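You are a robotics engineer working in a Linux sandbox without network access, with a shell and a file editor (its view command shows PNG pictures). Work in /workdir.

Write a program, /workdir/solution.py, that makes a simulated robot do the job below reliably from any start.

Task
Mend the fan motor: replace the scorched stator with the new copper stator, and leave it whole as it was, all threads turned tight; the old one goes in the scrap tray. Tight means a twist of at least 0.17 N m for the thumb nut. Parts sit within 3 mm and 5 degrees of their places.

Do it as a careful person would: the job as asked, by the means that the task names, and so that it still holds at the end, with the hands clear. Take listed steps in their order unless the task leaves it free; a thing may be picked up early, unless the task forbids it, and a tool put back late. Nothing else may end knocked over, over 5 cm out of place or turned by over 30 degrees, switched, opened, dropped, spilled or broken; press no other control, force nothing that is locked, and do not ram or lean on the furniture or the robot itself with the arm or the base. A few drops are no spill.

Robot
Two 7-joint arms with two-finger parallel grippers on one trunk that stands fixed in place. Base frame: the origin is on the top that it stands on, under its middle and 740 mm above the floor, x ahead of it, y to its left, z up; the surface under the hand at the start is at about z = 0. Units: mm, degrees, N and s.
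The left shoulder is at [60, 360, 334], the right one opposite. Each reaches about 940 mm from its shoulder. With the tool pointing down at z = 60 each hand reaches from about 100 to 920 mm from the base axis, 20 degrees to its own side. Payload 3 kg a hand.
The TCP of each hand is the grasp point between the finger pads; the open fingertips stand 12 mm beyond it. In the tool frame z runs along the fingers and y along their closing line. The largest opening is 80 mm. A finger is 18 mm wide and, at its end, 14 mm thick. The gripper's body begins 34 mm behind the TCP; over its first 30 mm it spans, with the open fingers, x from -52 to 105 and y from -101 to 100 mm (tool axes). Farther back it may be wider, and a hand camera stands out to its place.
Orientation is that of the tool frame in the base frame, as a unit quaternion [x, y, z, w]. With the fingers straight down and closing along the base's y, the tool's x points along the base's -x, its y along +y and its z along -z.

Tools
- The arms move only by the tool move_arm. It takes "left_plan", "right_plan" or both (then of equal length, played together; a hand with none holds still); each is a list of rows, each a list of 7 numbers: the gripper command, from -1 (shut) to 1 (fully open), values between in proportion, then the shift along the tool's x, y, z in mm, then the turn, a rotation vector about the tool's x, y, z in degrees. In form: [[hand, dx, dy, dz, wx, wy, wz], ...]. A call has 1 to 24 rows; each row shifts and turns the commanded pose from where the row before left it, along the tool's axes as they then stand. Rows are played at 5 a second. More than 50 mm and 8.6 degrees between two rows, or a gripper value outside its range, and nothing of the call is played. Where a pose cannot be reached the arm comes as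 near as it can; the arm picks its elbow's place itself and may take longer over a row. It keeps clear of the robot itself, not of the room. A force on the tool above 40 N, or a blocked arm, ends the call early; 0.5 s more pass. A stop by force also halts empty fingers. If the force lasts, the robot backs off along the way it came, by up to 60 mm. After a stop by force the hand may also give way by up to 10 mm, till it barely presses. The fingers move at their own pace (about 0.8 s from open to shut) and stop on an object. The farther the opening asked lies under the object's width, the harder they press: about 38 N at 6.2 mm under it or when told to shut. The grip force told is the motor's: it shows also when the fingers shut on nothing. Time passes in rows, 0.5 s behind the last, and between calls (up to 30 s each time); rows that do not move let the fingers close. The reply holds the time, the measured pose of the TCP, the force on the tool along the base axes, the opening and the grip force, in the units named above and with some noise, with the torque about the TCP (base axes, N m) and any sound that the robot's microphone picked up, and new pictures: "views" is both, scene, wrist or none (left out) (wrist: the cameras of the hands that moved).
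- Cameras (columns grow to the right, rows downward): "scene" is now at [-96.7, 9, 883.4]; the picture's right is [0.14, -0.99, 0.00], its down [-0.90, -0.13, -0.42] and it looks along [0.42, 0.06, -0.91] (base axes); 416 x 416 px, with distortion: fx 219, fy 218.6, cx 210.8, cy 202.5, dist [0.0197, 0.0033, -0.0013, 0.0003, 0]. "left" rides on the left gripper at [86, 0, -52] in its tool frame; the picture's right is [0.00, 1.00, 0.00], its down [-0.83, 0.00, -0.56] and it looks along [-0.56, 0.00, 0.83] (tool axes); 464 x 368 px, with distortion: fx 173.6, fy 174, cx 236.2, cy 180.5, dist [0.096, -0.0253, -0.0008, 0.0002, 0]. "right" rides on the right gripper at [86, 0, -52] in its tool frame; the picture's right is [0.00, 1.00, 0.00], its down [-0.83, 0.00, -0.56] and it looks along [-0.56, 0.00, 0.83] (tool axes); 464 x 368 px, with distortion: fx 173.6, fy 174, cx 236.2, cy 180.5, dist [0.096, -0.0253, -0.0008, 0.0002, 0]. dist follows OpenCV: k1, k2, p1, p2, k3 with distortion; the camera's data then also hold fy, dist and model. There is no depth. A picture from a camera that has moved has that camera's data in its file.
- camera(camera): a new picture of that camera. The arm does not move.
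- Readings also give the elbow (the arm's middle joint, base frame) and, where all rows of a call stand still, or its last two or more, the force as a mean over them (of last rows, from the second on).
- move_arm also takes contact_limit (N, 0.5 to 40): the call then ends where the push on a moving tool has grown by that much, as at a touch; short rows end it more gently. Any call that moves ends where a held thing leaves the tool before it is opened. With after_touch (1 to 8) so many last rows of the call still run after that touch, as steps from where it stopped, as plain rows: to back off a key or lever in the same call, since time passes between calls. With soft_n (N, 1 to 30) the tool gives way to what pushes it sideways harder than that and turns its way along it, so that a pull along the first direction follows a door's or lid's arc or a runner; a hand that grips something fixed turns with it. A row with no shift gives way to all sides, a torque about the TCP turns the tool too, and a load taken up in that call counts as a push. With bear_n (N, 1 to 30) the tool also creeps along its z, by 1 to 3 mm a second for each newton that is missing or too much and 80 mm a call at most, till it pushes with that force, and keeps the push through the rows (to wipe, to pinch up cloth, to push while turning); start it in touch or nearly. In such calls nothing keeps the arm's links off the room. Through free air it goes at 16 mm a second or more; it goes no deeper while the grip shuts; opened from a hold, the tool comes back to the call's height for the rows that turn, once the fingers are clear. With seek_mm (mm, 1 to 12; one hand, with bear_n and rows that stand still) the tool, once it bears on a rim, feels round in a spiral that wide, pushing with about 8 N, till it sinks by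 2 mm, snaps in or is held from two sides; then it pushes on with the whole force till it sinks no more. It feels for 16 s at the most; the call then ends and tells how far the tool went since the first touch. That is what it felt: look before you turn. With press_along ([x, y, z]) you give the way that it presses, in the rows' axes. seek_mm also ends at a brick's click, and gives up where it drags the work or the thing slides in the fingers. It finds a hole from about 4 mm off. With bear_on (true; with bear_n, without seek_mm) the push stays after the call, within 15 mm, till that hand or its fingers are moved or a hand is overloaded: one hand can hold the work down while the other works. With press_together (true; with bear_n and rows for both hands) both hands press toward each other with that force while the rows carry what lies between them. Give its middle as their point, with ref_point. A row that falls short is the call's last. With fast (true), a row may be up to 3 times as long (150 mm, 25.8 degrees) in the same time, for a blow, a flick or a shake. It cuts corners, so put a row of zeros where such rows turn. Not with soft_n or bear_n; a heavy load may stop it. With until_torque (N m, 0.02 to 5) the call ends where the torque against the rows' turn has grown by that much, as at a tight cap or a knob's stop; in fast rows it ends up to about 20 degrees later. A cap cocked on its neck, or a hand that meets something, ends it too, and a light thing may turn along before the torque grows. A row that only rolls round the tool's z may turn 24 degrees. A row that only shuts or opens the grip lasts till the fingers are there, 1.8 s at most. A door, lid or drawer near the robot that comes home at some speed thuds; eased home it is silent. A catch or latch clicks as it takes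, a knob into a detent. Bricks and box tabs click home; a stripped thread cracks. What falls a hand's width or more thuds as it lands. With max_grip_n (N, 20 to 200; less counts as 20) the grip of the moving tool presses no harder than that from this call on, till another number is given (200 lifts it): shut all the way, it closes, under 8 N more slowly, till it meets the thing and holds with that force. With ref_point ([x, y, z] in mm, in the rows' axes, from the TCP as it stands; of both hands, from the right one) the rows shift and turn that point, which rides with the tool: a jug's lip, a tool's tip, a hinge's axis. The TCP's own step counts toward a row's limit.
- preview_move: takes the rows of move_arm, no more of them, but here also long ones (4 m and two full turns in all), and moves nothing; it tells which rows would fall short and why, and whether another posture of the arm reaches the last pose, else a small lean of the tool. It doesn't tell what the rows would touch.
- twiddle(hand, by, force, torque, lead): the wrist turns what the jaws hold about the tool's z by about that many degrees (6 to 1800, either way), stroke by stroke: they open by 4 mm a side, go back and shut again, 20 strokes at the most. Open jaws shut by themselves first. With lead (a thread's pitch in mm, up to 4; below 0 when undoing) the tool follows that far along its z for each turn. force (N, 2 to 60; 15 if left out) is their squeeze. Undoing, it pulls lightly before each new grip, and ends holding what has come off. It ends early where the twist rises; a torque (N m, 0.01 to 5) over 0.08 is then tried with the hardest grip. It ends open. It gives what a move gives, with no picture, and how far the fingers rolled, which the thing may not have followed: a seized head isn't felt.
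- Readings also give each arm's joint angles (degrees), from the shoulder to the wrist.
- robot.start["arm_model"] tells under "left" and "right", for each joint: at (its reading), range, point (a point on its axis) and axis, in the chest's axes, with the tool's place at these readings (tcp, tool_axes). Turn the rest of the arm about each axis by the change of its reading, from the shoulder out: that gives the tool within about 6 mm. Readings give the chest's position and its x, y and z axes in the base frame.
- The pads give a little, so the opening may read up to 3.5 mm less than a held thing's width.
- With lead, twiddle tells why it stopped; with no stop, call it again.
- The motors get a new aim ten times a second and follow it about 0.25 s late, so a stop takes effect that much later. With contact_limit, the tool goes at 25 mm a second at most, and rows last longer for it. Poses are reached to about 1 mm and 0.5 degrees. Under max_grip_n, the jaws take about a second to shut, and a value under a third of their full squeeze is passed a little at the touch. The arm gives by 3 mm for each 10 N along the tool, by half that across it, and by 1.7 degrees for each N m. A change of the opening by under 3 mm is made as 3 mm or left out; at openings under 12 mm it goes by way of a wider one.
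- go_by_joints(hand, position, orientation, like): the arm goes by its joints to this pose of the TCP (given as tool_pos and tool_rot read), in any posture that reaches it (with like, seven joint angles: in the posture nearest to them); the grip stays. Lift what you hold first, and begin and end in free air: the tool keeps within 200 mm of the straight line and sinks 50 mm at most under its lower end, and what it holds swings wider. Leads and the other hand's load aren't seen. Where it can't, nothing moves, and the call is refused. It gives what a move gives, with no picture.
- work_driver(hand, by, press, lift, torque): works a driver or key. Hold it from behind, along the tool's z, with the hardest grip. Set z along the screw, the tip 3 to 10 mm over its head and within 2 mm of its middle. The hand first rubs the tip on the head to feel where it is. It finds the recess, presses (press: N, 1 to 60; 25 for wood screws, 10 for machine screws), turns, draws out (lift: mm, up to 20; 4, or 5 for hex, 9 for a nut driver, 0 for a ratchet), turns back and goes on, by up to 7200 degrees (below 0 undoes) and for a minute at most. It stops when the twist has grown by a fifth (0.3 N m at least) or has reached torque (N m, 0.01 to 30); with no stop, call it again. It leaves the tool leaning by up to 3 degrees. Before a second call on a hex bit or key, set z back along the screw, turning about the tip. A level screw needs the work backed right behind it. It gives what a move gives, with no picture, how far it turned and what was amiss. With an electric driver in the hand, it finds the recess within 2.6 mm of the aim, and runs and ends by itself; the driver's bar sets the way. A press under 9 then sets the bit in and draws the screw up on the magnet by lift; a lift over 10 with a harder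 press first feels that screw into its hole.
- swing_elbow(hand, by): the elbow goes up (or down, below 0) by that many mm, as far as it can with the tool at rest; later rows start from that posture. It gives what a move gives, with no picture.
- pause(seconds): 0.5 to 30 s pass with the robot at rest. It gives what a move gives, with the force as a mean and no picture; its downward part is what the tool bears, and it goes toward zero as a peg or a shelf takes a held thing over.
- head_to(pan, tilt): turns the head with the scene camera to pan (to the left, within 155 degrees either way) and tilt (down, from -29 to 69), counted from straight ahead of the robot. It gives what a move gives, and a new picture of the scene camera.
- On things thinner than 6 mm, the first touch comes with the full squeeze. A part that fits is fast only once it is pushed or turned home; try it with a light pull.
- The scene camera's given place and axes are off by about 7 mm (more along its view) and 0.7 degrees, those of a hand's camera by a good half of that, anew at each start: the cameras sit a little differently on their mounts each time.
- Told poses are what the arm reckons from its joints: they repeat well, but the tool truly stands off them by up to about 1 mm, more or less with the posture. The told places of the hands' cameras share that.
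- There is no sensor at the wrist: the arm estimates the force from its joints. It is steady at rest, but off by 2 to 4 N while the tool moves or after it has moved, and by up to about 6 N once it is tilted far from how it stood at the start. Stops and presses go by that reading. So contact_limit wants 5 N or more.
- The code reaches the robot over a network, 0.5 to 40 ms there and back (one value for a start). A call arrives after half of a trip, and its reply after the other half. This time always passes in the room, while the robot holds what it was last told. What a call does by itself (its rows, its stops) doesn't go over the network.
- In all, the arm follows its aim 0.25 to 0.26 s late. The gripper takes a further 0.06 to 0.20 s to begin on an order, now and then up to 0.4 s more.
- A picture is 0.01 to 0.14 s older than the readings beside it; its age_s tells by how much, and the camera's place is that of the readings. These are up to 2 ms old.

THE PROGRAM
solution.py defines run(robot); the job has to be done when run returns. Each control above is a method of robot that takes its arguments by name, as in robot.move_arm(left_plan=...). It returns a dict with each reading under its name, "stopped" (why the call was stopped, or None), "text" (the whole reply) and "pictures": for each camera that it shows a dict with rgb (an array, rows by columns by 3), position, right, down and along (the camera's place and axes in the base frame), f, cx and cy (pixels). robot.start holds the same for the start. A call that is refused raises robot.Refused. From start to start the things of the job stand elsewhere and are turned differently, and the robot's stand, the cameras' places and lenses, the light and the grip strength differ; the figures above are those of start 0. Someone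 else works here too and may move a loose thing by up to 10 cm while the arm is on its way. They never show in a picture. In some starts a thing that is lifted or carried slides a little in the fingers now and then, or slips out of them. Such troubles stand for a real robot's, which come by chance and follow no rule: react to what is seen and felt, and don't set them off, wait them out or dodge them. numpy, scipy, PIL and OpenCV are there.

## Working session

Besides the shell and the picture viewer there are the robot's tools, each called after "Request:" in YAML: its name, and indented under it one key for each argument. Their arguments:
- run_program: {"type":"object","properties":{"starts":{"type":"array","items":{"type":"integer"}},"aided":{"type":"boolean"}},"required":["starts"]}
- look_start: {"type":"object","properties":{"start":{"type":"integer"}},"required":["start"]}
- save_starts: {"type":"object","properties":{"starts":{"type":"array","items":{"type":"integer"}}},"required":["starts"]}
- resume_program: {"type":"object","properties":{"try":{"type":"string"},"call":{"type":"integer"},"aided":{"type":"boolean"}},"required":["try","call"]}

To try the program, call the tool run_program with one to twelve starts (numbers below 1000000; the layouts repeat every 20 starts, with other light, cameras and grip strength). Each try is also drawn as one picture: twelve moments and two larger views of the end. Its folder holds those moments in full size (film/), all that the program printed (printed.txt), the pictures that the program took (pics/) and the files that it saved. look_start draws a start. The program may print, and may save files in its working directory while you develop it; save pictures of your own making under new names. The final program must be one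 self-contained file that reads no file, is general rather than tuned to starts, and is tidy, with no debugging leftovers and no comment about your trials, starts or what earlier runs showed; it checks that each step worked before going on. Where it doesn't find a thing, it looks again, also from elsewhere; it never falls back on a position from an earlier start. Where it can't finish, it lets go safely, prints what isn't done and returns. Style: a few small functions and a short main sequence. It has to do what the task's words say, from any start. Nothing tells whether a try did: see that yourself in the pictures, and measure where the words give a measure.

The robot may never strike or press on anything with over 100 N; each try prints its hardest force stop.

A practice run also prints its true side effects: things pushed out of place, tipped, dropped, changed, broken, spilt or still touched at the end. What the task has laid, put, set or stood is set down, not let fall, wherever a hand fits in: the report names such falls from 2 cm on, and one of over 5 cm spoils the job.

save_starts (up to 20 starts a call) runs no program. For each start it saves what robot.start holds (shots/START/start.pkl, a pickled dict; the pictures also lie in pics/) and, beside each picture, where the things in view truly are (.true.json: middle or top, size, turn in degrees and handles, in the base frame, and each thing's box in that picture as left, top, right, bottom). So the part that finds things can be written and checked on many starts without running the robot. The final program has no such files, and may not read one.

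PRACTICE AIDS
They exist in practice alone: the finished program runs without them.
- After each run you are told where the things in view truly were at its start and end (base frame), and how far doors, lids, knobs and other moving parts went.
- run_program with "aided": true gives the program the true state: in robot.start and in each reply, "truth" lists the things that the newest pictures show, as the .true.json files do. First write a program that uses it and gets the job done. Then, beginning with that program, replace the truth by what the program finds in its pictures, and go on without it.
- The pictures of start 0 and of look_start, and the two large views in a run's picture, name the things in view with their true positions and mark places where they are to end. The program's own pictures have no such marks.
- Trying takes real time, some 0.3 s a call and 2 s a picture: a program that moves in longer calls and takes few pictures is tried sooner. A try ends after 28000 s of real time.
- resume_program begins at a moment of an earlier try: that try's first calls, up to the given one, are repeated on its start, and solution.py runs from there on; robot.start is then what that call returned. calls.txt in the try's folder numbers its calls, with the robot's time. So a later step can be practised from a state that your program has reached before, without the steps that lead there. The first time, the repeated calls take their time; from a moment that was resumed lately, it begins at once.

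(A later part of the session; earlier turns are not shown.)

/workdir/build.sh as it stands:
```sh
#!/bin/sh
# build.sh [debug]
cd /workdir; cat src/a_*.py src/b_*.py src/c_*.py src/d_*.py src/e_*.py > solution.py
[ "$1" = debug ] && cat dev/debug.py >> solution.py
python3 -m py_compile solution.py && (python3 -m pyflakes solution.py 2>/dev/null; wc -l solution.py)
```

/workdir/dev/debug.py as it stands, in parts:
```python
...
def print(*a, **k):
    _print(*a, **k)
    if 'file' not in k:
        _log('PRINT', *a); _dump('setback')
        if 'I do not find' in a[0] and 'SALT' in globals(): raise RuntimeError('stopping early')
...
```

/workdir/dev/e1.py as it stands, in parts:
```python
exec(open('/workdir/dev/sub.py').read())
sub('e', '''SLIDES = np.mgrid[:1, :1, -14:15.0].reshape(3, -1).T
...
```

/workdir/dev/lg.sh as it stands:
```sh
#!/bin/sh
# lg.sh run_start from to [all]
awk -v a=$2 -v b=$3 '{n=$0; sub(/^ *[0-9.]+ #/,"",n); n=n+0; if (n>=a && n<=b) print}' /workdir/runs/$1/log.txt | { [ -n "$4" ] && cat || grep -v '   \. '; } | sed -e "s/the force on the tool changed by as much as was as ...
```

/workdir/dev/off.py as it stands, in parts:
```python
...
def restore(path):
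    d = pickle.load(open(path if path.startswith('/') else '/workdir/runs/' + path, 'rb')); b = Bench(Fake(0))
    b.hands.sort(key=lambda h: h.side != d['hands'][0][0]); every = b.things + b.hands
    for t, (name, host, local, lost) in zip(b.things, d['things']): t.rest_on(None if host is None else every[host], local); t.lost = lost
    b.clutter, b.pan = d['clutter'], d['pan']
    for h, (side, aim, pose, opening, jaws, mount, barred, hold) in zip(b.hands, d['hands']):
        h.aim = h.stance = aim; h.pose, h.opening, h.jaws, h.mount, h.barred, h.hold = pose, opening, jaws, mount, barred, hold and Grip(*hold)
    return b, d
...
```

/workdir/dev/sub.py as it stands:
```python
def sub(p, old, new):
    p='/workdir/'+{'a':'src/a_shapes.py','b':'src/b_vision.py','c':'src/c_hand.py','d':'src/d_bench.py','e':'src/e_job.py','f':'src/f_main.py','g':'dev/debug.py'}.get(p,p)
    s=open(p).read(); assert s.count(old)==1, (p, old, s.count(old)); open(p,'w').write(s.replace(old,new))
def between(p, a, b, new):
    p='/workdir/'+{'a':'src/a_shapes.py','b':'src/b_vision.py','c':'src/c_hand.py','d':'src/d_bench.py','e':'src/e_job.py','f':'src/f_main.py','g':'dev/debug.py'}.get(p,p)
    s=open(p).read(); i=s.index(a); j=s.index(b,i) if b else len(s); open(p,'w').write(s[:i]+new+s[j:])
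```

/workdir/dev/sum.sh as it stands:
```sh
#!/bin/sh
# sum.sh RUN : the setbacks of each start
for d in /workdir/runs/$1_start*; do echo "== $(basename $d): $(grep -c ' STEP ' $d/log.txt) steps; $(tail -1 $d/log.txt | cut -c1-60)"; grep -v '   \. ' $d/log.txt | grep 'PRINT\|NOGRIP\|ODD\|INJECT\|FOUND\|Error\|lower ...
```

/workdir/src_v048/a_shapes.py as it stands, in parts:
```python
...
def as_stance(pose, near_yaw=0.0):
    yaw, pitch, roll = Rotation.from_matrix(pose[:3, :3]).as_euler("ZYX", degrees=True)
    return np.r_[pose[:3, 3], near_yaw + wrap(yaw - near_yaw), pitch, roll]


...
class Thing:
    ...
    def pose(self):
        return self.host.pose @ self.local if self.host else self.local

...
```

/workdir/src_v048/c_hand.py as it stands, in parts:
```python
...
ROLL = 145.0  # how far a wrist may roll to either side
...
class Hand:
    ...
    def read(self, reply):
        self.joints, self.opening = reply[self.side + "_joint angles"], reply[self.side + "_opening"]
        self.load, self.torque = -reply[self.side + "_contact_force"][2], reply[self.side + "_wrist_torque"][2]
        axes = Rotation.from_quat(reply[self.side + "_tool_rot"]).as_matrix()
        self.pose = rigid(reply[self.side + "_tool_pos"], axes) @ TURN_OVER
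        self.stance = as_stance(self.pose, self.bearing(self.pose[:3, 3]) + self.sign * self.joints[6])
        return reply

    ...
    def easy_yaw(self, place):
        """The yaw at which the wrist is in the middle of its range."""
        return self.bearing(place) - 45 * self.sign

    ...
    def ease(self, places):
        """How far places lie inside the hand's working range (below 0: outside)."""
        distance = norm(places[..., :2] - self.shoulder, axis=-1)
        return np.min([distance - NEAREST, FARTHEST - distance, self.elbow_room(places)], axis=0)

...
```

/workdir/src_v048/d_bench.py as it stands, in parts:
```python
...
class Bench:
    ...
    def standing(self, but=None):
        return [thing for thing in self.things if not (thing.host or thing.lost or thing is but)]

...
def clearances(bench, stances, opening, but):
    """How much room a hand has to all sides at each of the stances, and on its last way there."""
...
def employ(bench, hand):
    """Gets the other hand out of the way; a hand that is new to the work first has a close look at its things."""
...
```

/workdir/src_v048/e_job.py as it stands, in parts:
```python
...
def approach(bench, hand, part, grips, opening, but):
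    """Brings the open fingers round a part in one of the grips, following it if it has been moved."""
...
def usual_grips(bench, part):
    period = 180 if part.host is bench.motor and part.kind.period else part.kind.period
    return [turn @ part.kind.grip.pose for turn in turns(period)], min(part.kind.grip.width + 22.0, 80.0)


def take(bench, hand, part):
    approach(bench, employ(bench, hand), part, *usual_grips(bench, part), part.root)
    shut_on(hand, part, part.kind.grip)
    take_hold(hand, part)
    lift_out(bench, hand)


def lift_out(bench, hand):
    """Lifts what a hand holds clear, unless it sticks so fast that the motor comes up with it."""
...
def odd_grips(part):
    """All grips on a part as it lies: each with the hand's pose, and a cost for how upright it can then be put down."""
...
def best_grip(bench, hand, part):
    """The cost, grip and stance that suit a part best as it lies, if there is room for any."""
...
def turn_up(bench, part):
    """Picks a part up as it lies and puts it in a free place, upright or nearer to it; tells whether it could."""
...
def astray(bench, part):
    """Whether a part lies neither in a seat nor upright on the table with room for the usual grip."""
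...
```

View /workdir/dev/o.png

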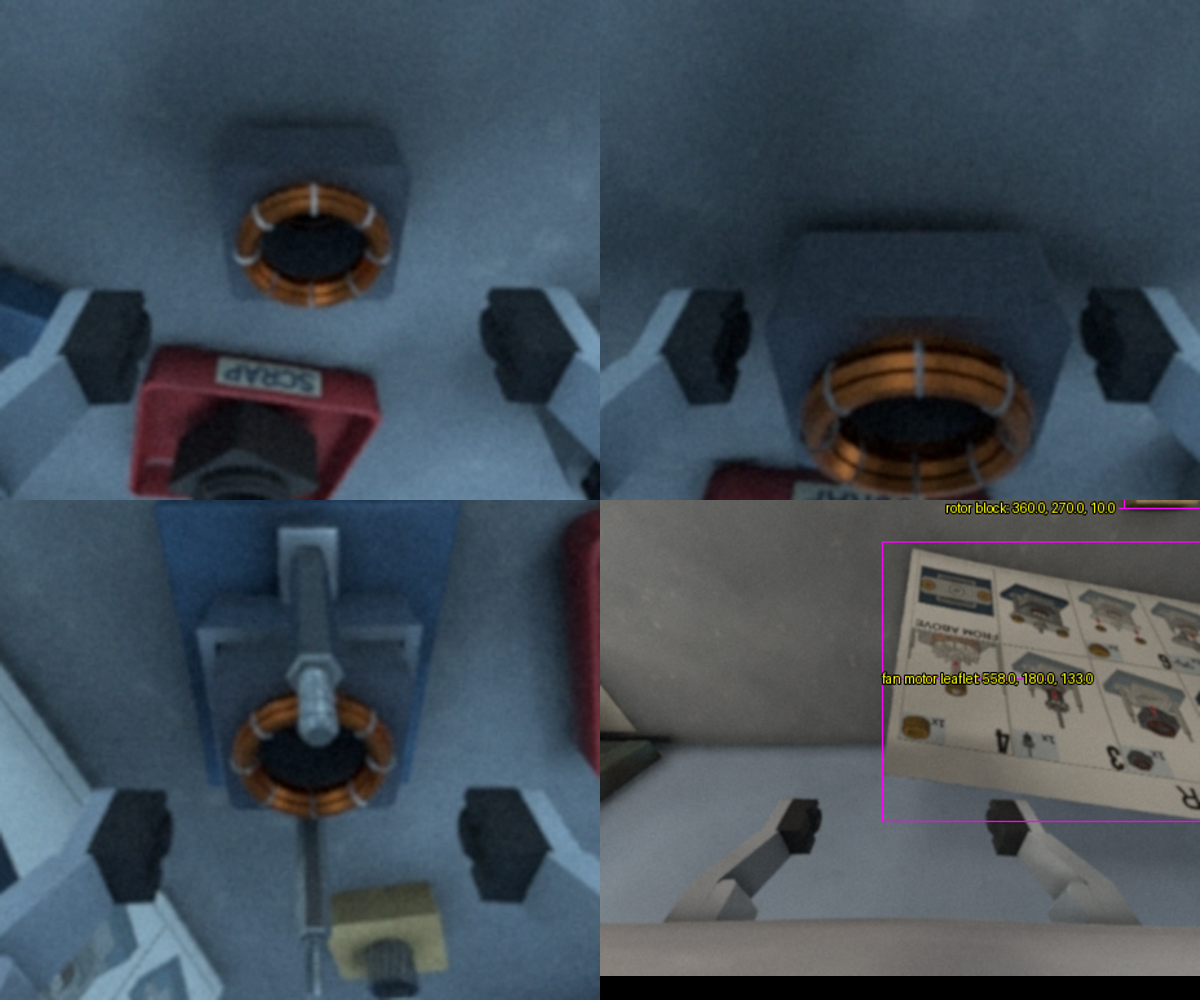

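```bash
cd /workdir && grep -l "crack" runs/04[4-9]*/log.txt runs/04[4-9]*/printed.txt 2>/dev/null | head; cat dev/inject.sh; dev/inject.sh 77 3 "{'thumb nut':0.3,'bracket':0.3,'rotor':0.35,'scorched stator':0.2,'new stator':0.3}" '(20, 300)'
```

```text
#!/bin/sh
# inject.sh SALT MOST 'ODDS' 'FAR'
cd /workdir; ./build.sh debug; printf 'SALT = %s\nMOST = %s\nODDS = %s\nFAR = %s\n' "$1" "$2" "$3" "${4:-(20, 260)}" >> solution.py; cat dev/x30.py >> solution.py; python3 -m py_compile solution.py
1832 solution.py
```

Request:
run_program:
  starts: [223,224,225,226,227,228,229,230,231,232,233,234]
  aided: true

```text
start 223: the program ran to its end; ended at 1480 s after 779 calls; force stops 0; side effects: none; picture: runs/050_start223/film.png
truly, at the start (base frame, mm): motor base middle [328.0, 32.0, 52.0], turned -117.0 degrees; copper stator middle [190.0, 110.0, 20.0], turned -105.0 degrees; bearing bracket middle [328.0, 32.0, 82.0], turned -117.0 degrees; thumb nut middle [350.0, 74.0, 101.0], turned -117.0 degrees; thumb nut middle [306.0, -11.0, 101.0], turned -117.0 degrees; scorched stator middle [328.0, 32.0, 47.0], turned -117.0 degrees; scrap top [112.0, -154.0, 4.0], turned -42.0 degrees; fan motor leaflet middle [534.0, 100.0, 133.0], turned -91.0 degrees; rotor block middle [310.0, 220.0, 10.0], turned -90.0 degrees
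truly, at the end (base frame, mm): motor base middle [329.0, 30.0, 52.0], turned -116.0 degrees; copper stator middle [329.0, 30.0, 47.0], turned -116.0 degrees; rotor middle [329.0, 30.0, 71.0], turned -131.0 degrees; bearing bracket middle [330.0, 30.0, 82.0], turned -115.0 degrees; thumb nut middle [350.0, 73.0, 101.0], turned -152.0 degrees; thumb nut middle [308.0, -13.0, 101.0], turned 154.0 degrees; scorched stator middle [113.0, -154.0, 24.0], turned -132.0 degrees; scrap top [112.0, -154.0, 4.0], turned -42.0 degrees
Trying again: the bracket slipped out of the fingers.
Trying again: the rotor slipped out of the fingers.

start 224: the program ran to its end; ended at 1451 s after 752 calls; force stops 3, the hardest at 40 N; side effects: none; picture: runs/050_start224/film.png
truly, at the start (base frame, mm): motor base middle [350.0, 82.0, 52.0], turned -113.0 degrees; copper stator middle [195.0, 81.0, 20.0], turned -16.0 degrees; bearing bracket middle [350.0, 82.0, 82.0], turned -113.0 degrees; thumb nut middle [369.0, 126.0, 101.0], turned -113.0 degrees; thumb nut middle [331.0, 38.0, 101.0], turned -113.0 degrees; scorched stator middle [350.0, 82.0, 47.0], turned -113.0 degrees; scrap top [187.0, -114.0, 4.0], turned 146.0 degrees; fan motor leaflet middle [556.0, 171.0, 133.0], turned -87.0 degrees; rotor block middle [360.0, 270.0, 10.0], turned -90.0 degrees; primary coil middle [340.0, -405.0, 14.0], turned -90.0 degrees; scrap tray middle [187.0, -114.0, 11.0], turned 146.0 degrees; primary coil middle [250.0, -405.0, 14.0], turned -90.0 degrees; fibre spacer middle [342.0, -498.0, 20.0], turned -90.0 degrees
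truly, at the end (base frame, mm): motor base middle [353.0, 69.0, 52.0], turned -121.0 degrees; copper stator middle [353.0, 69.0, 47.0], turned -31.0 degrees; rotor middle [353.0, 68.0, 71.0], turned -121.0 degrees; bearing bracket middle [354.0, 69.0, 82.0], turned -121.0 degrees; thumb nut middle [378.0, 110.0, 101.0], turned 101.0 degrees; thumb nut middle [328.0, 28.0, 101.0], turned -87.0 degrees; scorched stator middle [188.0, -114.0, 24.0], turned -109.0 degrees; scrap top [187.0, -114.0, 4.0], turned 146.0 degrees
Trying again: the thumb nut slipped out of the fingers.
Trying again: I cannot get at the thumb nut.
Trying again: the thumb nut slipped out of the fingers.

start 225: the program ran to its end; ended at 1324 s after 698 calls; force stops 0; side effects: none; picture: runs/050_start225/film.png
truly, at the start (base frame, mm): motor base middle [150.0, 51.0, 52.0], turned -80.0 degrees; copper stator middle [298.0, -19.0, 20.0], turned 18.0 degrees; bearing bracket middle [150.0, 51.0, 82.0], turned -80.0 degrees; thumb nut middle [141.0, 98.0, 101.0], turned -80.0 degrees; thumb nut middle [158.0, 3.0, 101.0], turned -80.0 degrees; scorched stator middle [150.0, 51.0, 47.0], turned -80.0 degrees; scrap top [290.0, -170.0, 4.0], turned -90.0 degrees; fan motor leaflet middle [579.0, 51.0, 133.0], turned -91.0 degrees; rotor block middle [360.0, 270.0, 10.0], turned -90.0 degrees; scrap tray middle [290.0, -170.0, 11.0], turned -90.0 degrees; primary coil middle [340.0, -405.0, 14.0], turned -90.0 degrees
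truly, at the end (base frame, mm): motor base middle [149.0, 50.0, 52.0], turned -79.0 degrees; copper stator middle [150.0, 50.0, 47.0], turned 11.0 degrees; rotor middle [149.0, 50.0, 71.0], turned -83.0 degrees; bearing bracket middle [148.0, 50.0, 82.0], turned -79.0 degrees; thumb nut middle [140.0, 97.0, 101.0], turned 31.0 degrees; thumb nut middle [158.0, 3.0, 101.0], turned -21.0 degrees; scorched stator middle [292.0, -170.0, 24.0], turned -29.0 degrees; scrap top [290.0, -170.0, 4.0], turned -90.0 degrees
Trying again: the thumb nut slipped out of the fingers.
Trying again: the rotor slipped out of the fingers.
Trying again: the thumb nut slipped out of the fingers.

start 226: the program ran to its end; ended at 2188 s after 966 calls; force stops 0; side effects: none; picture: runs/050_start226/film.png
truly, at the start (base frame, mm): motor base middle [321.0, 120.0, 52.0], turned -59.0 degrees; copper stator middle [328.0, -43.0, 20.0], turned 142.0 degrees; rotor middle [321.0, 120.0, 71.0], turned -59.0 degrees; bearing bracket middle [321.0, 120.0, 82.0], turned -59.0 degrees; thumb nut middle [297.0, 161.0, 101.0], turned -59.0 degrees; thumb nut middle [346.0, 78.0, 101.0], turned -59.0 degrees; scorched stator middle [321.0, 120.0, 47.0], turned -59.0 degrees; scrap top [290.0, -170.0, 4.0], turned -90.0 degrees; fan motor leaflet middle [579.0, 121.0, 133.0], turned -90.0 degrees; rotor block middle [360.0, 270.0, 10.0], turned -90.0 degrees; scrap tray middle [290.0, -170.0, 11.0], turned -90.0 degrees
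truly, at the end (base frame, mm): motor base middle [321.0, 122.0, 52.0], turned -59.0 degrees; copper stator middle [320.0, 121.0, 47.0], turned -149.0 degrees; rotor middle [321.0, 122.0, 71.0], turned -59.0 degrees; bearing bracket middle [321.0, 122.0, 82.0], turned -59.0 degrees; thumb nut middle [296.0, 163.0, 101.0], turned -61.0 degrees; thumb nut middle [346.0, 81.0, 101.0], turned -158.0 degrees; scorched stator middle [291.0, -169.0, 24.0], turned -15.0 degrees; scrap top [290.0, -170.0, 4.0], turned -90.0 degrees
Trying again: the thumb nut slipped out of the fingers.
Trying again: the scorched stator slipped out of the fingers.
Trying again: the bracket slipped out of the fingers.
Trying again: the fingers did not close on the bracket.
Trying again: the fingers did not close on the bracket.
Trying again: I cannot get at the bracket.

start 227: the program ran to its end; ended at 2103 s after 982 calls; force stops 0; side effects: none; picture: runs/050_start227/film.png
truly, at the start (base frame, mm): motor base middle [188.0, 139.0, 52.0], turned -115.0 degrees; copper stator middle [295.0, -67.0, 20.0], turned -169.0 degrees; bearing bracket middle [188.0, 139.0, 82.0], turned -115.0 degrees; thumb nut middle [208.0, 182.0, 101.0], turned -115.0 degrees; thumb nut middle [168.0, 95.0, 101.0], turned -115.0 degrees; scorched stator middle [188.0, 139.0, 47.0], turned -115.0 degrees; scrap top [152.0, -163.0, 4.0], turned -132.0 degrees; fan motor leaflet middle [570.0, -41.0, 133.0], turned -99.0 degrees; rotor block middle [360.0, 170.0, 10.0], turned -90.0 degrees
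truly, at the end (base frame, mm): motor base middle [187.0, 139.0, 52.0], turned -116.0 degrees; copper stator middle [186.0, 139.0, 47.0], turned 154.0 degrees; rotor middle [186.0, 139.0, 71.0], turned -99.0 degrees; bearing bracket middle [186.0, 140.0, 82.0], turned -116.0 degrees; thumb nut middle [208.0, 182.0, 101.0], turned 156.0 degrees; thumb nut middle [166.0, 96.0, 101.0], turned 165.0 degrees; scorched stator middle [149.0, -169.0, 24.0], turned 130.0 degrees; scrap top [150.0, -170.0, 4.0], turned -140.0 degrees
Trying again: the rotor slipped out of the fingers.
solution.py:1780: UserWarning: Gimbal lock detected. Setting third angle to zero since it is not possible to uniquely determine all angles.
  if after: after(r, *a, **k)
Trying again: the scorched stator slipped out of the fingers.
Trying again: the thumb nut slipped out of the fingers.

start 228: the program ran to its end; ended at 1435 s after 760 calls; force stops 1, the hardest at 40 N; side effects: none; picture: runs/050_start228/film.png
truly, at the start (base frame, mm): motor base middle [180.0, 77.0, 52.0], turned -97.0 degrees; copper stator middle [393.0, -25.0, 20.0], turned 146.0 degrees; bearing bracket middle [180.0, 77.0, 82.0], turned -97.0 degrees; thumb nut middle [186.0, 125.0, 101.0], turned -97.0 degrees; thumb nut middle [174.0, 30.0, 101.0], turned -97.0 degrees; scorched stator middle [180.0, 77.0, 47.0], turned -97.0 degrees; scrap top [261.0, -87.0, 4.0], turned -23.0 degrees; fan motor leaflet middle [623.0, -6.0, 133.0], turned -93.0 degrees; scrap tray middle [261.0, -87.0, 11.0], turned -23.0 degrees; rotor block middle [360.0, 270.0, 10.0], turned -90.0 degrees; primary coil middle [340.0, -405.0, 14.0], turned -90.0 degrees
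truly, at the end (base frame, mm): motor base middle [181.0, 77.0, 52.0], turned -97.0 degrees; copper stator middle [180.0, 76.0, 47.0], turned 173.0 degrees; rotor middle [180.0, 77.0, 71.0], turned 145.0 degrees; bearing bracket middle [181.0, 76.0, 82.0], turned -97.0 degrees; thumb nut middle [187.0, 124.0, 101.0], turned -155.0 degrees; thumb nut middle [174.0, 29.0, 101.0], turned -108.0 degrees; scorched stator middle [261.0, -88.0, 24.0], turned -98.0 degrees; scrap top [261.0, -87.0, 4.0], turned -23.0 degrees
Trying again: the new stator slipped out of the fingers.
Trying again: the new stator slipped out of the fingers.
Trying again: the rotor slipped out of the fingers.

start 229: the program ran to its end; ended at 1983 s after 979 calls; force stops 0; side effects: none; picture: runs/050_start229/film.png
truly, at the start (base frame, mm): motor base middle [326.0, -11.0, 52.0], turned -86.0 degrees; copper stator middle [160.0, -42.0, 20.0], turned -56.0 degrees; rotor middle [326.0, -11.0, 71.0], turned -86.0 degrees; bearing bracket middle [326.0, -11.0, 82.0], turned -86.0 degrees; thumb nut middle [323.0, 37.0, 101.0], turned -86.0 degrees; thumb nut middle [330.0, -58.0, 101.0], turned -86.0 degrees; scorched stator middle [326.0, -11.0, 47.0], turned -86.0 degrees; scrap top [240.0, -220.0, 4.0], turned -90.0 degrees; fan motor leaflet middle [558.0, 38.0, 133.0], turned -93.0 degrees; rotor block middle [310.0, 220.0, 10.0], turned -90.0 degrees; scrap tray middle [240.0, -220.0, 11.0], turned -90.0 degrees; primary coil middle [290.0, -455.0, 14.0], turned -90.0 degrees; fibre spacer middle [292.0, -548.0, 20.0], turned -90.0 degrees
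truly, at the end (base frame, mm): motor base middle [327.0, -11.0, 52.0], turned -86.0 degrees; copper stator middle [327.0, -11.0, 47.0], turned -86.0 degrees; bearing bracket middle [327.0, -11.0, 82.0], turned -86.0 degrees; thumb nut middle [323.0, 37.0, 101.0], turned -2.0 degrees; thumb nut middle [330.0, -59.0, 101.0], turned 111.0 degrees; scorched stator middle [240.0, -220.0, 24.0], turned -90.0 degrees; scrap top [240.0, -220.0, 4.0], turned -90.0 degrees
Trying again: the bracket slipped out of the fingers.
Trying again: the bracket slipped out of the fingers.
Trying again: the bracket slipped out of the fingers.
Trying again: the rotor slipped out of the fingers.
Trying again: the thumb nut slipped out of the fingers.

start 230: the program ran to its end; ended at 2437 s after 1099 calls; force stops 1, the hardest at 54 N; side effects: none; picture: runs/050_start230/film.png
truly, at the start (base frame, mm): motor base middle [166.0, 67.0, 52.0], turned -113.0 degrees; copper stator middle [324.0, 26.0, 20.0], turned -29.0 degrees; bearing bracket middle [166.0, 67.0, 82.0], turned -113.0 degrees; thumb nut middle [185.0, 111.0, 101.0], turned -113.0 degrees; thumb nut middle [147.0, 22.0, 101.0], turned -113.0 degrees; scorched stator middle [166.0, 67.0, 47.0], turned -113.0 degrees; scrap top [290.0, -170.0, 4.0], turned -90.0 degrees; fan motor leaflet middle [542.0, 160.0, 133.0], turned -100.0 degrees; rotor block middle [360.0, 270.0, 10.0], turned -90.0 degrees
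truly, at the end (base frame, mm): motor base middle [165.0, 66.0, 52.0], turned -112.0 degrees; copper stator middle [165.0, 66.0, 47.0], turned -22.0 degrees; rotor middle [165.0, 65.0, 71.0], turned 98.0 degrees; thrust collar middle [165.0, 65.0, 82.0], turned -44.0 degrees; bearing bracket middle [165.0, 66.0, 82.0], turned -113.0 degrees; thumb nut middle [183.0, 110.0, 101.0], turned -1.0 degrees; thumb nut middle [147.0, 21.0, 101.0], turned -23.0 degrees; scorched stator middle [291.0, -169.0, 24.0], turned -120.0 degrees; scrap top [290.0, -170.0, 4.0], turned -90.0 degrees
Trying again: the rotor slipped out of the fingers.
Trying again: the fingers did not close on the rotor.
solution.py:1780: UserWarning: Gimbal lock detected. Setting third angle to zero since it is not possible to uniquely determine all angles.
  if after: after(r, *a, **k)
Trying again: the right hand fell short of [361. 270. 127.  60. -55.   0.].
Trying again: I find no place for the rotor.
Trying again: the right hand has no room at [361. 270.].
Trying again: the fingers did not close on the collar.

start 231: the program ran to its end; ended at 1690 s after 886 calls; force stops 0; side effects: none; picture: runs/050_start231/film.png
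truly, at the start (base frame, mm): motor base middle [311.0, 105.0, 52.0], turned -103.0 degrees; copper stator middle [184.0, -38.0, 20.0], turned 22.0 degrees; rotor middle [311.0, 105.0, 71.0], turned -103.0 degrees; bearing bracket middle [311.0, 105.0, 82.0], turned -103.0 degrees; thumb nut middle [321.0, 152.0, 101.0], turned -103.0 degrees; thumb nut middle [300.0, 58.0, 101.0], turned -103.0 degrees; scorched stator middle [311.0, 105.0, 47.0], turned -103.0 degrees; scrap top [153.0, 123.0, 4.0], turned 8.0 degrees; fan motor leaflet middle [529.0, 166.0, 133.0], turned -93.0 degrees; rotor block middle [310.0, 320.0, 10.0], turned -90.0 degrees
truly, at the end (base frame, mm): motor base middle [311.0, 105.0, 52.0], turned -104.0 degrees; copper stator middle [310.0, 105.0, 47.0], turned -14.0 degrees; rotor middle [311.0, 105.0, 71.0], turned -70.0 degrees; thrust collar middle [311.0, 105.0, 82.0], turned -70.0 degrees; bearing bracket middle [311.0, 104.0, 82.0], turned -105.0 degrees; thumb nut middle [322.0, 152.0, 101.0], turned -102.0 degrees; thumb nut middle [299.0, 59.0, 101.0], turned -163.0 degrees; scorched stator middle [153.0, 123.0, 24.0], turned -112.0 degrees; scrap top [153.0, 123.0, 4.0], turned 8.0 degrees
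Trying again: the thumb nut slipped out of the fingers.
Trying again: the bracket slipped out of the fingers.
Trying again: the rotor slipped out of the fingers.
Trying again: the right hand fell short of [310. 324.  94.  71. -55.   0.].
Trying again: the bracket slipped out of the fingers.

start 232: the program ran to its end; ended at 1110 s after 487 calls; force stops 0; side effects: none; picture: runs/050_start232/film.png
truly, at the start (base frame, mm): motor base middle [357.0, 27.0, 52.0], turned -81.0 degrees; copper stator middle [137.0, 230.0, 20.0], turned -144.0 degrees; rotor middle [357.0, 27.0, 71.0], turned -81.0 degrees; bearing bracket middle [357.0, 27.0, 82.0], turned -81.0 degrees; thumb nut middle [350.0, 75.0, 101.0], turned -81.0 degrees; thumb nut middle [364.0, -20.0, 101.0], turned -81.0 degrees; scorched stator middle [357.0, 27.0, 47.0], turned -81.0 degrees; scrap top [290.0, -170.0, 4.0], turned -90.0 degrees; fan motor leaflet middle [614.0, 146.0, 133.0], turned -92.0 degrees; primary coil middle [340.0, -405.0, 14.0], turned -90.0 degrees; fibre spacer middle [342.0, -498.0, 20.0], turned -90.0 degrees; iron yoke middle [430.0, -540.0, 12.0], turned -90.0 degrees; scrap tray middle [290.0, -170.0, 11.0], turned -90.0 degrees; primary coil middle [250.0, -405.0, 14.0], turned -90.0 degrees
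truly, at the end (base frame, mm): motor base middle [357.0, 27.0, 52.0], turned -82.0 degrees; copper stator middle [74.0, 186.0, 20.0], turned -141.0 degrees; rotor middle [360.0, 270.0, 55.0], turned -75.0 degrees; thrust collar middle [360.0, 270.0, 66.0], turned -75.0 degrees; bearing bracket middle [217.0, 134.0, 25.0], turned -75.0 degrees; thumb nut middle [213.0, 5.0, 7.0], turned 172.0 degrees; thumb nut middle [399.0, -147.0, 7.0], turned -147.0 degrees; scorched stator middle [250.0, -73.0, 20.0], turned -44.0 degrees; scrap top [291.0, -170.0, 4.0], turned -90.0 degrees
Trying again: something is in the way at the new stator.
Trying again: the thumb nut slipped out of the fingers.
Trying again: the thumb nut slipped out of the fingers.
Trying again: the scorched stator slipped out of the fingers.
Trying again: I cannot get at the scorched stator.
Trying again: the right hand has no room at [243. -67.].
Trying again: the right hand has no room at [243. -67.].
Trying again: the right hand has no room at [243. -67.].
Giving up: the right hand has no room at [243. -67.]. Not done: scrap the scorched stator; fit the new stator; fit the rotor; fit the collar; fit the bracket; screw a thumb nut on tight; screw a thumb nut on tight; put the motor back in its place.

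start 233: the program ran to its end; ended at 842 s after 393 calls; force stops 0; side effects: none; picture: runs/050_start233/film.png
truly, at the start (base frame, mm): motor base middle [247.0, 114.0, 52.0], turned -148.0 degrees; copper stator middle [142.0, -125.0, 20.0], turned -147.0 degrees; bearing bracket middle [247.0, 114.0, 82.0], turned -148.0 degrees; thumb nut middle [287.0, 140.0, 101.0], turned -148.0 degrees; thumb nut middle [206.0, 89.0, 101.0], turned -148.0 degrees; scorched stator middle [247.0, 114.0, 47.0], turned -148.0 degrees; scrap top [296.0, -106.0, 4.0], turned 174.0 degrees; fan motor leaflet middle [570.0, 83.0, 133.0], turned -78.0 degrees; scrap tray middle [296.0, -106.0, 11.0], turned 174.0 degrees; rotor block middle [360.0, 270.0, 10.0], turned -90.0 degrees
truly, at the end (base frame, mm): motor base middle [247.0, 114.0, 52.0], turned -147.0 degrees; copper stator middle [142.0, -125.0, 20.0], turned -147.0 degrees; rotor middle [359.0, 270.0, 55.0], turned -150.0 degrees; thrust collar middle [360.0, 270.0, 66.0], turned -150.0 degrees; bearing bracket middle [440.0, -212.0, 25.0], turned -150.0 degrees; thumb nut middle [355.0, 2.0, 7.0], turned 165.0 degrees; thumb nut middle [388.0, 51.0, 7.0], turned 36.0 degrees; scorched stator middle [271.0, 501.0, 20.0], turned -166.0 degrees; scrap top [296.0, -106.0, 4.0], turned 174.0 degrees
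Trying again: the scorched stator slipped out of the fingers.
Trying again: the scorched stator is not where it was.
Trying again: the left hand has no room at [280. 504.].
Trying again: the left hand has no room at [280. 504.].
Trying again: the left hand has no room at [280. 504.].
Giving up: the left hand has no room at [280. 504.]. Not done: scrap the scorched stator; fit the new stator; fit the rotor; fit the collar; fit the bracket; screw a thumb nut on tight; screw a thumb nut on tight; put the motor back in its place.

start 234: the program ran to its end; ended at 1677 s after 854 calls; force stops 1, the hardest at 40 N; side effects: none; picture: runs/050_start234/film.png
truly, at the start (base frame, mm): motor base middle [154.0, 110.0, 52.0], turned -64.0 degrees; copper stator middle [295.0, -182.0, 20.0], turned 55.0 degrees; bearing bracket middle [154.0, 110.0, 82.0], turned -64.0 degrees; thumb nut middle [134.0, 153.0, 101.0], turned -64.0 degrees; thumb nut middle [175.0, 67.0, 101.0], turned -64.0 degrees; scorched stator middle [154.0, 110.0, 47.0], turned -64.0 degrees; scrap top [149.0, -122.0, 4.0], turned -115.0 degrees; fan motor leaflet middle [554.0, 96.0, 133.0], turned -89.0 degrees; rotor block middle [360.0, 170.0, 10.0], turned -90.0 degrees
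truly, at the end (base frame, mm): motor base middle [154.0, 108.0, 52.0], turned -65.0 degrees; copper stator middle [154.0, 108.0, 47.0], turned 115.0 degrees; rotor middle [154.0, 108.0, 71.0], turned -66.0 degrees; bearing bracket middle [153.0, 108.0, 82.0], turned -66.0 degrees; thumb nut middle [133.0, 152.0, 101.0], turned -53.0 degrees; thumb nut middle [174.0, 65.0, 101.0], turned -2.0 degrees; scorched stator middle [150.0, -123.0, 24.0], turned -160.0 degrees; scrap top [149.0, -122.0, 4.0], turned -115.0 degrees
Trying again: the thumb nut slipped out of the fingers.
Trying again: the bracket slipped out of the fingers.
Trying again: the scorched stator slipped out of the fingers.
```

```bash
cd /workdir; for s in 232 233; do echo == $s; n=$(grep "scorched stator slipped" runs/050_start$s/log.txt | head -1 | sed 's/.*#\([0-9]*\) .*/\1/'); W=165 dev/lg.sh 050_start$s $n 9999 | grep -v "locate\|inhand" | head -24; grep preview runs/050_start$s/log.txt | tail -2 | cut -c1-260; ls runs/050_start$s/setback*| tail -4 | tr '\n' ' '; done
```

```text
== 232
 849.9 #407 PRINT Trying again: the scorched stator slipped out of the fingers.
 872.5 #416 spot scrap tray True [0.14 0.78] [ 278.4 -210.1 1. -80.5] err [-1.6 3.9 1. ] yaw -0.5 tilt 0
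 872.5 #416 LOST scorched stator at [145.0 -121.0 31.0]
 905.0 #428 FOUND scorched stator None [127.0 -130.0 17.0] tilt 0 fit 0.82 err [-0. -0.8 -1.6] yaw 0.4 tilt 0
 938.0 #432 spot scrap tray True [0.85 0.85] [ 282.3 -212. 0.5 -80.4] err [2.3 2. 0.5] yaw -0.4 tilt 0
 944.8 #435 spot scrap tray True [0.83] [ 279.9 -214.3 -0.4 -80.6] err [-0.1 -0.3 -0.4] yaw -0.6 tilt 0
 953.0 #441 spot scrap tray True [0.86] [ 290.4 -169.5 -1.2 -89.8] err [-0.6 0.5 -1.2] yaw 0.2 tilt 0
 953.0 #441 PRINT Trying again: I cannot get at the scorched stator.
 975.2 #449 spot scrap tray True [0.89] [ 290. -168.6 -0.2 -89.5] err [-1. 1.4 -0.2] yaw 0.5 tilt 0
 975.2 #449 LOST scorched stator at [127.0 -130.0 -3.0]
1045.2 #472 FOUND scorched stator None [85.0 -120.0 17.0] tilt 0 fit 0.77 err [-0.3 -0.7 -1.8] yaw -0.1 tilt 0
1082.9 #476 PRINT Trying again: the right hand has no room at [243. -67.].
1090.3 #479 PRINT Trying again: the right hand has no room at [243. -67.].
1097.8 #482 PRINT Trying again: the right hand has no room at [243. -67.].
1105.4 #485 PRINT Giving up: the right hand has no room at [243. -67.]. Not done: scrap the scorched stator; fit the new stator; fit the rotor; fit the collar; fit t
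1109.5 #487 END cpu 268
runs/050_start232/setback_0476.pkl runs/050_start232/setback_0479.pkl runs/050_start232/setback_0482.pkl runs/050_start232/setback_0485.pkl == 233
 443.9 #262 PRINT Trying again: the scorched stator slipped out of the fingers.
 462.0 #268 spot motor True [0.67] [ 246.2 114.3 0.8 -147.1] err [-0.8 0.3 0.8] yaw -0.1 tilt 0
 467.0 #270 spot scrap tray True [0.81] [ 292.7 -105.7 1.1 -96. ] err [-3.3 0.3 1.1] yaw 0.0 tilt 0
 467.0 #270 LOST scorched stator at [-11.0 154.0 32.0]
 483.8 #279 FOUND scorched stator None [-15.0 137.0 25.0] tilt 22 fit 0.62 err [-0.2 0.6 -0.6] yaw -0.1 tilt 22
 523.2 #290 ODD scorched stator 56 [326.0 10.0 37.0 155.0 7.0 -5.0] o 55.9 rest 0
 540.5 #301 lower True [ 0.1 0. -0.3 -0.1 -0. 0.1]
 542.7 #303 LOST scorched stator at [-187.0 -234.0 -1.0]
 583.7 #319 FOUND scorched stator None [-186.0 -233.0 18.0] tilt 0 fit 0.70 err [ 0. 0.3 -0.9] yaw -0.1 tilt 0
 640.0 #330 spot scorched stator False [0.01 0.19] [276. 411.3 -0.9 -75.1] err [ 5. -89.7 -0.9] yaw 0.9 tilt 0
 642.0 #331 PRINT Trying again: the scorched stator is not where it was.
 659.2 #336 LOST scorched stator at [-186.0 -233.0 -2.0]
 726.7 #357 spot motor True [0.67] [ 243.1 113.8 -1.6 -147.3] err [-3.6 -0.7 -1.6] yaw -0.3 tilt 0
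 732.0 #359 spot motor True [0.76 0.76] [ 248.8 112.5 -0.8 -147.3] err [ 1.8 -1.5 -0.8] yaw -0.3 tilt 0
 737.9 #361 spot motor True [0.64] [ 249. 114.7 -1.4 -147.3] err [ 2. 1.3 -1.4] yaw -0.3 tilt 0
 746.0 #366 spot motor True [0.71] [ 246.8 117.3 -0.9 -147.1] err [-0.3 3.4 -0.9] yaw -0.1 tilt 0
 746.0 #366 mount left [-3.39 -0.03 -1.66 0.21 0.26 -0.03]
 756.4 #369 spot new stator True [0.43 0.89] [ 142.6 -124.7 -0.3 -146.7] err [ 0.6 0.3 -0.3] yaw 0.3 tilt 0
 779.3 #378 FOUND scorched stator None [-230.0 -312.0 19.0] tilt 0 fit 0.68 err [-0.9 0.3 -0.9] yaw 0.8 tilt 0
 779.3 #378 PRINT Trying again: the left hand has no room at [280. 504.].
 822.9 #385 PRINT Trying again: the left hand has no room at [280. 504.].
 830.4 #388 PRINT Trying again: the left hand has no room at [280. 504.].
 837.8 #391 PRINT Giving up: the left hand has no room at [280. 504.]. Not done: scrap the scorched stator; fit the new stator; fit the rotor; fit the collar; fit th
 842.0 #393 END cpu 127
 525.8 #295    . preview row 2, 3, 4 (row 2: the arm would meet the other arm; short by 10.0 mm and 2.0 degrees; no clear posture reaches the last pose from here)
 525.8 #296    . preview row 2 (row 2: the arm would meet the other arm; short by 21.0 mm and 3.0 degrees; another posture of the arm reaches the last pose)
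runs/050_start233/setback_0378.pkl runs/050_start233/setback_0385.pkl runs/050_start233/setback_0388.pkl runs/050_start233/setback_0391.pkl 
```

```bash
cd /workdir && cat > dev/t76.py <<'EOF'
exec(open('/workdir/dev/off.py').read())
for path in ('050_start232/setback_0476.pkl','050_start233/setback_0385.pkl'):
    b,d=restore(path); part=b.old
    print(path,[(t.name,as_stance(t.pose)[[0,1,3]].round().tolist()) for t in b.standing()], 'pan',b.pan, 'astray',astray(b,part))
    grips,opening=usual_grips(b,part)
    for h in b.hands:
        st=np.array([as_stance(part.pose@g,h.easy_yaw(part.middle)) for g in grips])
        print(' ',h.side,'ease',h.ease(part.middle).round(),'room',clearances(b,st,opening,part),'rolls',(st[:,3]-h.easy_yaw(part.middle)).round())
        opts=list(odd_grips(part)); st=np.array([as_stance(p,h.easy_yaw(part.middle)) for g,p,c in opts])
        room=clearances(b,st,70,part); rolls=np.abs(st[:,3]-h.easy_yaw(part.middle))
        print('   odd',len(opts),((room>=2.5)&(rolls<ROLL)).sum(),room[rolls<ROLL].max().round(1))
        c=best_grip(b,h,part); print('   best',c and (round(c[0]),c[2].round()))
EOF
python3 dev/t76.py
```

```text
050_start232/setback_0476.pkl [('leaflet', [577.0, 148.0, -94.0]), ('scrap tray', [290.0, -169.0, -89.0]), ('motor', [357.0, 27.0, -82.0]), ('rotor block', [360.0, 269.0, -90.0]), ('new stator', [74.0, 184.0, -51.0]), ('scorched stator', [250.0, -74.0, -44.0]), ('bracket', [218.0, 133.0, 105.0]), ('thumb nut', [213.0, 4.0, 60.0]), ('thumb nut', [399.0, -149.0, 165.0])] pan -45 astray False
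  right ease 48.0 room [14.9  0.   0.   1. ] rolls [-146.  -56.   34.  124.]
   odd 1236 147 13.4
   best (3, array([245., -69.,  33., 136.,   0.,   0.]))
  left ease 104.0 room [14.9  0.   0.   1. ] rolls [  67.  157. -113.  -23.]
   odd 1236 314 13.4
   best (3, array([245., -69.,  33., -44.,  -0.,  -0.]))
050_start233/setback_0385.pkl [('leaflet', [544.0, 88.0, -80.0]), ('scrap tray', [293.0, -106.0, -96.0]), ('motor', [246.0, 114.0, -147.0]), ('rotor block', [359.0, 270.0, -90.0]), ('new stator', [143.0, -125.0, -147.0]), ('scorched stator', [270.0, 501.0, -165.0]), ('bracket', [439.0, -212.0, 30.0]), ('thumb nut', [348.0, -0.0, 90.0]), ('thumb nut', [387.0, 52.0, 15.0])] pan -45 astray False
  right ease -77.0 room [36. 36. 36. 36.] rolls [  73.  163. -107.  -17.]
   odd 1252 464 36.0
   best (5, array([270., 501.,  26., 105., -25.,  -0.]))
  left ease -42.0 room [36. 36. 36. 36.] rolls [-154.  -64.   26.  116.]
   odd 1252 512 36.0
   best (6, array([270., 501.,  26., -75.,  30.,   0.]))
```

```bash
cd /workdir && python3 - <<'EOF'
exec(open('/workdir/dev/sub.py').read())
sub('e','''    approach(bench, employ(bench, hand), part, *usual_grips(bench, part), part.root)
''','''    try:
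        approach(bench, employ(bench, hand), part, *usual_grips(bench, part), part.root)
    except OutOfReach:
        if not part.host:  # some other grip may get it to a better place
            turn_up(bench, part)
        raise
''')
EOF
for s in 224 228 230 234; do echo == $s; grep -B2 "passed its limit" runs/050_start$s/log.txt | sed -e "s/; the commanded.*//" -e "s/(the readings are from after the stop)//" -e "s/the force on the tool//" -e "s/{'contact_limit': 7.0}/cl/" -e 's/  */ /g' -e 's/, / /g' | cut -c1-190; done; N=40 dev/sum.sh 050 | sed -n '/start230/,/start231/p' | cut -c1-125
```

```text
== 224
1069.3 #550 . r move 1 [390.8 -120.5 109.9 -37.1 0.0 0.0] o 34.5 F [-0.8 -0.7 1.6] Tz -0.22 q [24 3 11 154 -2 21 74] 
1071.9 #551 . r move 10 [389.8 -121.8 110.4 -161.6 -0.2 0.1] o 34.5 F [0.6 0.3 2.2] Tz -0.19 q [7 4 27 154 -5 21 -159] 
1072.9 #552 . r move 1 {'max_grip_n': 200} [389.8 -120.6 110.6 -161.8 -0.1 -0.0] o 21.5 F [0.6 1.2 2.5] Tz -0.12 q [8 4 27 154 -4 21 -158] ['stopped in row 1 (right hand): passed its limit a
--
1387.8 #708 . r move 10 [366.7 -213.2 109.1 -171.9 0.2 0.0] o 33.5 F [-0.5 0.2 3.3] Tz -0.18 q [29 -5 -4 167 -1 17 -161] 
1388.9 #709 . r move 1 {'max_grip_n': 200} [366.8 -213.3 109.2 -172.2 0.2 0.0] o 22.2 F [0.1 -0.9 3.2] Tz -0.19 q [29 -5 -4 167 -1 17 -161] 
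1389.8 #710 . r move 10 {'until_torque': 0.22} [366.1 -213.6 109.5 -174.8 0.1 0.0] o 21.5 F [-2.3 -3.2 3.6] Tz 0.02 q [29 -5 -4 167 -1 17 -158] ['stopped in row 2 (right hand): passed its li
--
1421.3 #742 spot motor True [0.59] [ 376.8 -167.4 -0.3 -103.6] err [ 0.8 0.6 -0.3] yaw 0.4 tilt 0
1422.3 #743 . r move 1 [377.0 -167.5 107.3 136.4 -0.3 -0.0] o 42.0 F [-2.6 0.6 2.9] Tz -0.22 q [26 0 5 161 0 19 -105] 
1423.3 #744 . r move 1 {'max_grip_n': 200} [377.2 -167.2 107.3 136.7 0.3 0.1] o 24.5 F [-1.8 0.9 2.9] Tz 0.13 q [26 0 5 161 0 19 -104] ['stopped in row 1 (right hand): passed its limit at 40
== 228
 637.3 #355 inhand new stator fit 0.87 seen [ 9.7 -0.1 -27. -0. 0.5 -0. ] kept [ 9.8 0. -26.9 0. 0. 0. ] err [-0.1 0.2 -0.7] yaw -0.1 tilt 0
 639.7 #356 . r move 9 [179.1 68.3 81.8 82.9 0.2 -0.2] o 55.9 F [1.6 0.5 -4.8] Tz 0.19 q [62 13 10 147 -8 19 -2] 
 643.6 #357 . r move 17 cl [178.8 68.3 53.7 82.9 0.3 -0.2] o 55.9 F [2.6 1.5 -4.7] Tz 0.01 q [65 18 7 146 -9 15 -1] ['stopped in row 17 (right hand): passed its limit at 40 N 
== 230
 810.7 #374 . r move 13 [363.2 279.8 134.8 62.7 -54.2 -0.3] o 7.4 F [0.2 -0.1 -1.4] Tz -0.12 q [71 42 -6 116 1 -32 4] ['right hand out of reach approached as far as the arm can: row 1 (row 1
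 812.1 #376 . r move 24 [362.7 276.7 134.0 61.8 -53.7 -0.1] o 7.4 F [1.6 0.1 -0.3] Tz 0.05 q [71 42 -6 117 2 -32 4] ['right hand out of reach approached as far as the arm can: row 1 (row 1: 
 817.4 #377 . r move 24 [627.6 152.4 143.5 13.9 -55.0 -1.3] o 7.3 F [-6.1 0.9 2.4] Tz -0.09 q [89 65 -49 98 41 -5 21] ['stopped in row 24 (right hand): passed its limit at 54 N 
== 234
 808.3 #348 inhand bracket fit 0.55 seen [ 1.5 0.5 -37.3 0. -0. -0. ] kept [ 0.2 0. -35.6 0. 0. 0. ] err [ 0.3 -1.4 0.6] yaw -0.3 tilt 0
 808.3 #349 INJECT bracket
 812.1 #350 . r move 14 [237.3 237.9 61.0 116.8 0.1 -0.2] o 53.8 F [-3.0 -0.1 1.4] Tz 0.1 q [74 36 -1 110 0 34 -43] ['stopped in row 14 (right hand): passed its limit at 40 N 
== 050_start230: 12 steps; 2437.5 #1099 END cpu 649
 388.1 #232 INJECT rotor
 394 #237 ! the rotor slipped out of the fingers.
 464 #261 FOUND rotor None [-4 -4 71] tilt 13 fit 0.35 err [-84.1 13.1 45.7] yaw 0 tilt 114
 551.6 #282 FOUND collar None [-21 111 10] tilt 111 fit 0.59 err [-0.1 -0.7 0. ] yaw 0 tilt 114
 597.8 #294 ! the fingers did not close on the rotor.
 668.2 #318 FOUND rotor None [-23 80 25] tilt 110 fit 0.37 err [ 0.3 -1.3 -0.5] yaw 0 tilt 114
 714.6 #327 ODD rotor 8 [266 49 26 -25 21 -4] o 7 rest 78
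 752.8 #350 FOUND rotor None [-165 -9 20] tilt 78 fit 0.41 err [ 0.7 -0.5 -1.8] yaw 0 tilt 78
 798.6 #359 ODD rotor 8 [259 242 29 28 23 0] o 7.4 rest 0
 806.9 #367 ! the right hand fell short of [361. 270. 127. 60. -55. 0.].
 848.6 #390 ! I find no place for the rotor.
 974.5 #443 FOUND rotor None [243 378 21] tilt 78 fit 0.39 err [ 0.2 -1.1 -1.1] yaw 0 tilt 78
1012.8 #451 ODD rotor 8 [441 -309 25 165 -18 0] o 7.4 rest 0
1015.2 #457 ! the right hand has no room at [361. 270.].
1095.5 #492 FOUND rotor None [-169 -5 53] tilt 0 fit 0.48 err [ 0.4 -1. 0.7] yaw 0 tilt 0
1136.5 #500 ! the fingers did not close on the collar.
1219.8 #526 FOUND collar None [10 124 8] tilt 90 fit 0.64 err [-0.1 -1.1 0.1] yaw 0 tilt 90
1219.8 #526 NOGRIP collar
1259.2 #533 ODD collar 17.5 [277 9 15 195 0 0] o 9.8 rest 0
1355.8 #570 FOUND collar None [231 404 7] tilt 90 fit 0.66 err [ 0.1 -2. -0.9] yaw 0 tilt 90
1397.6 #577 ODD collar 17.5 [458 -297 15 46 0 0] o 15.8 rest 66
1496.9 #613 FOUND collar None [226 401 8] tilt 90 fit 0.65 err [-0.1 -1.7 0.6] yaw 0 tilt 90
1537 #620 ODD collar 17.5 [451 -297 17 90 15 -0] o 15.8 rest 66
1642.1 #661 FOUND collar None [229 397 8] tilt 90 fit 0.63 err [-0.2 -1.4 0.4] yaw 0 tilt 90
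1687 #669 ODD collar 17.5 [444 -294 15 -43 -20 -0] o 15.8 rest 21
1799 #714 FOUND collar None [232 404 3] tilt 0 fit 0.82 err [-0.5 -1.6 -1.3] yaw 0 tilt 180
== 050_start231: 12 steps; 1690.4 #886 END cpu 389
```

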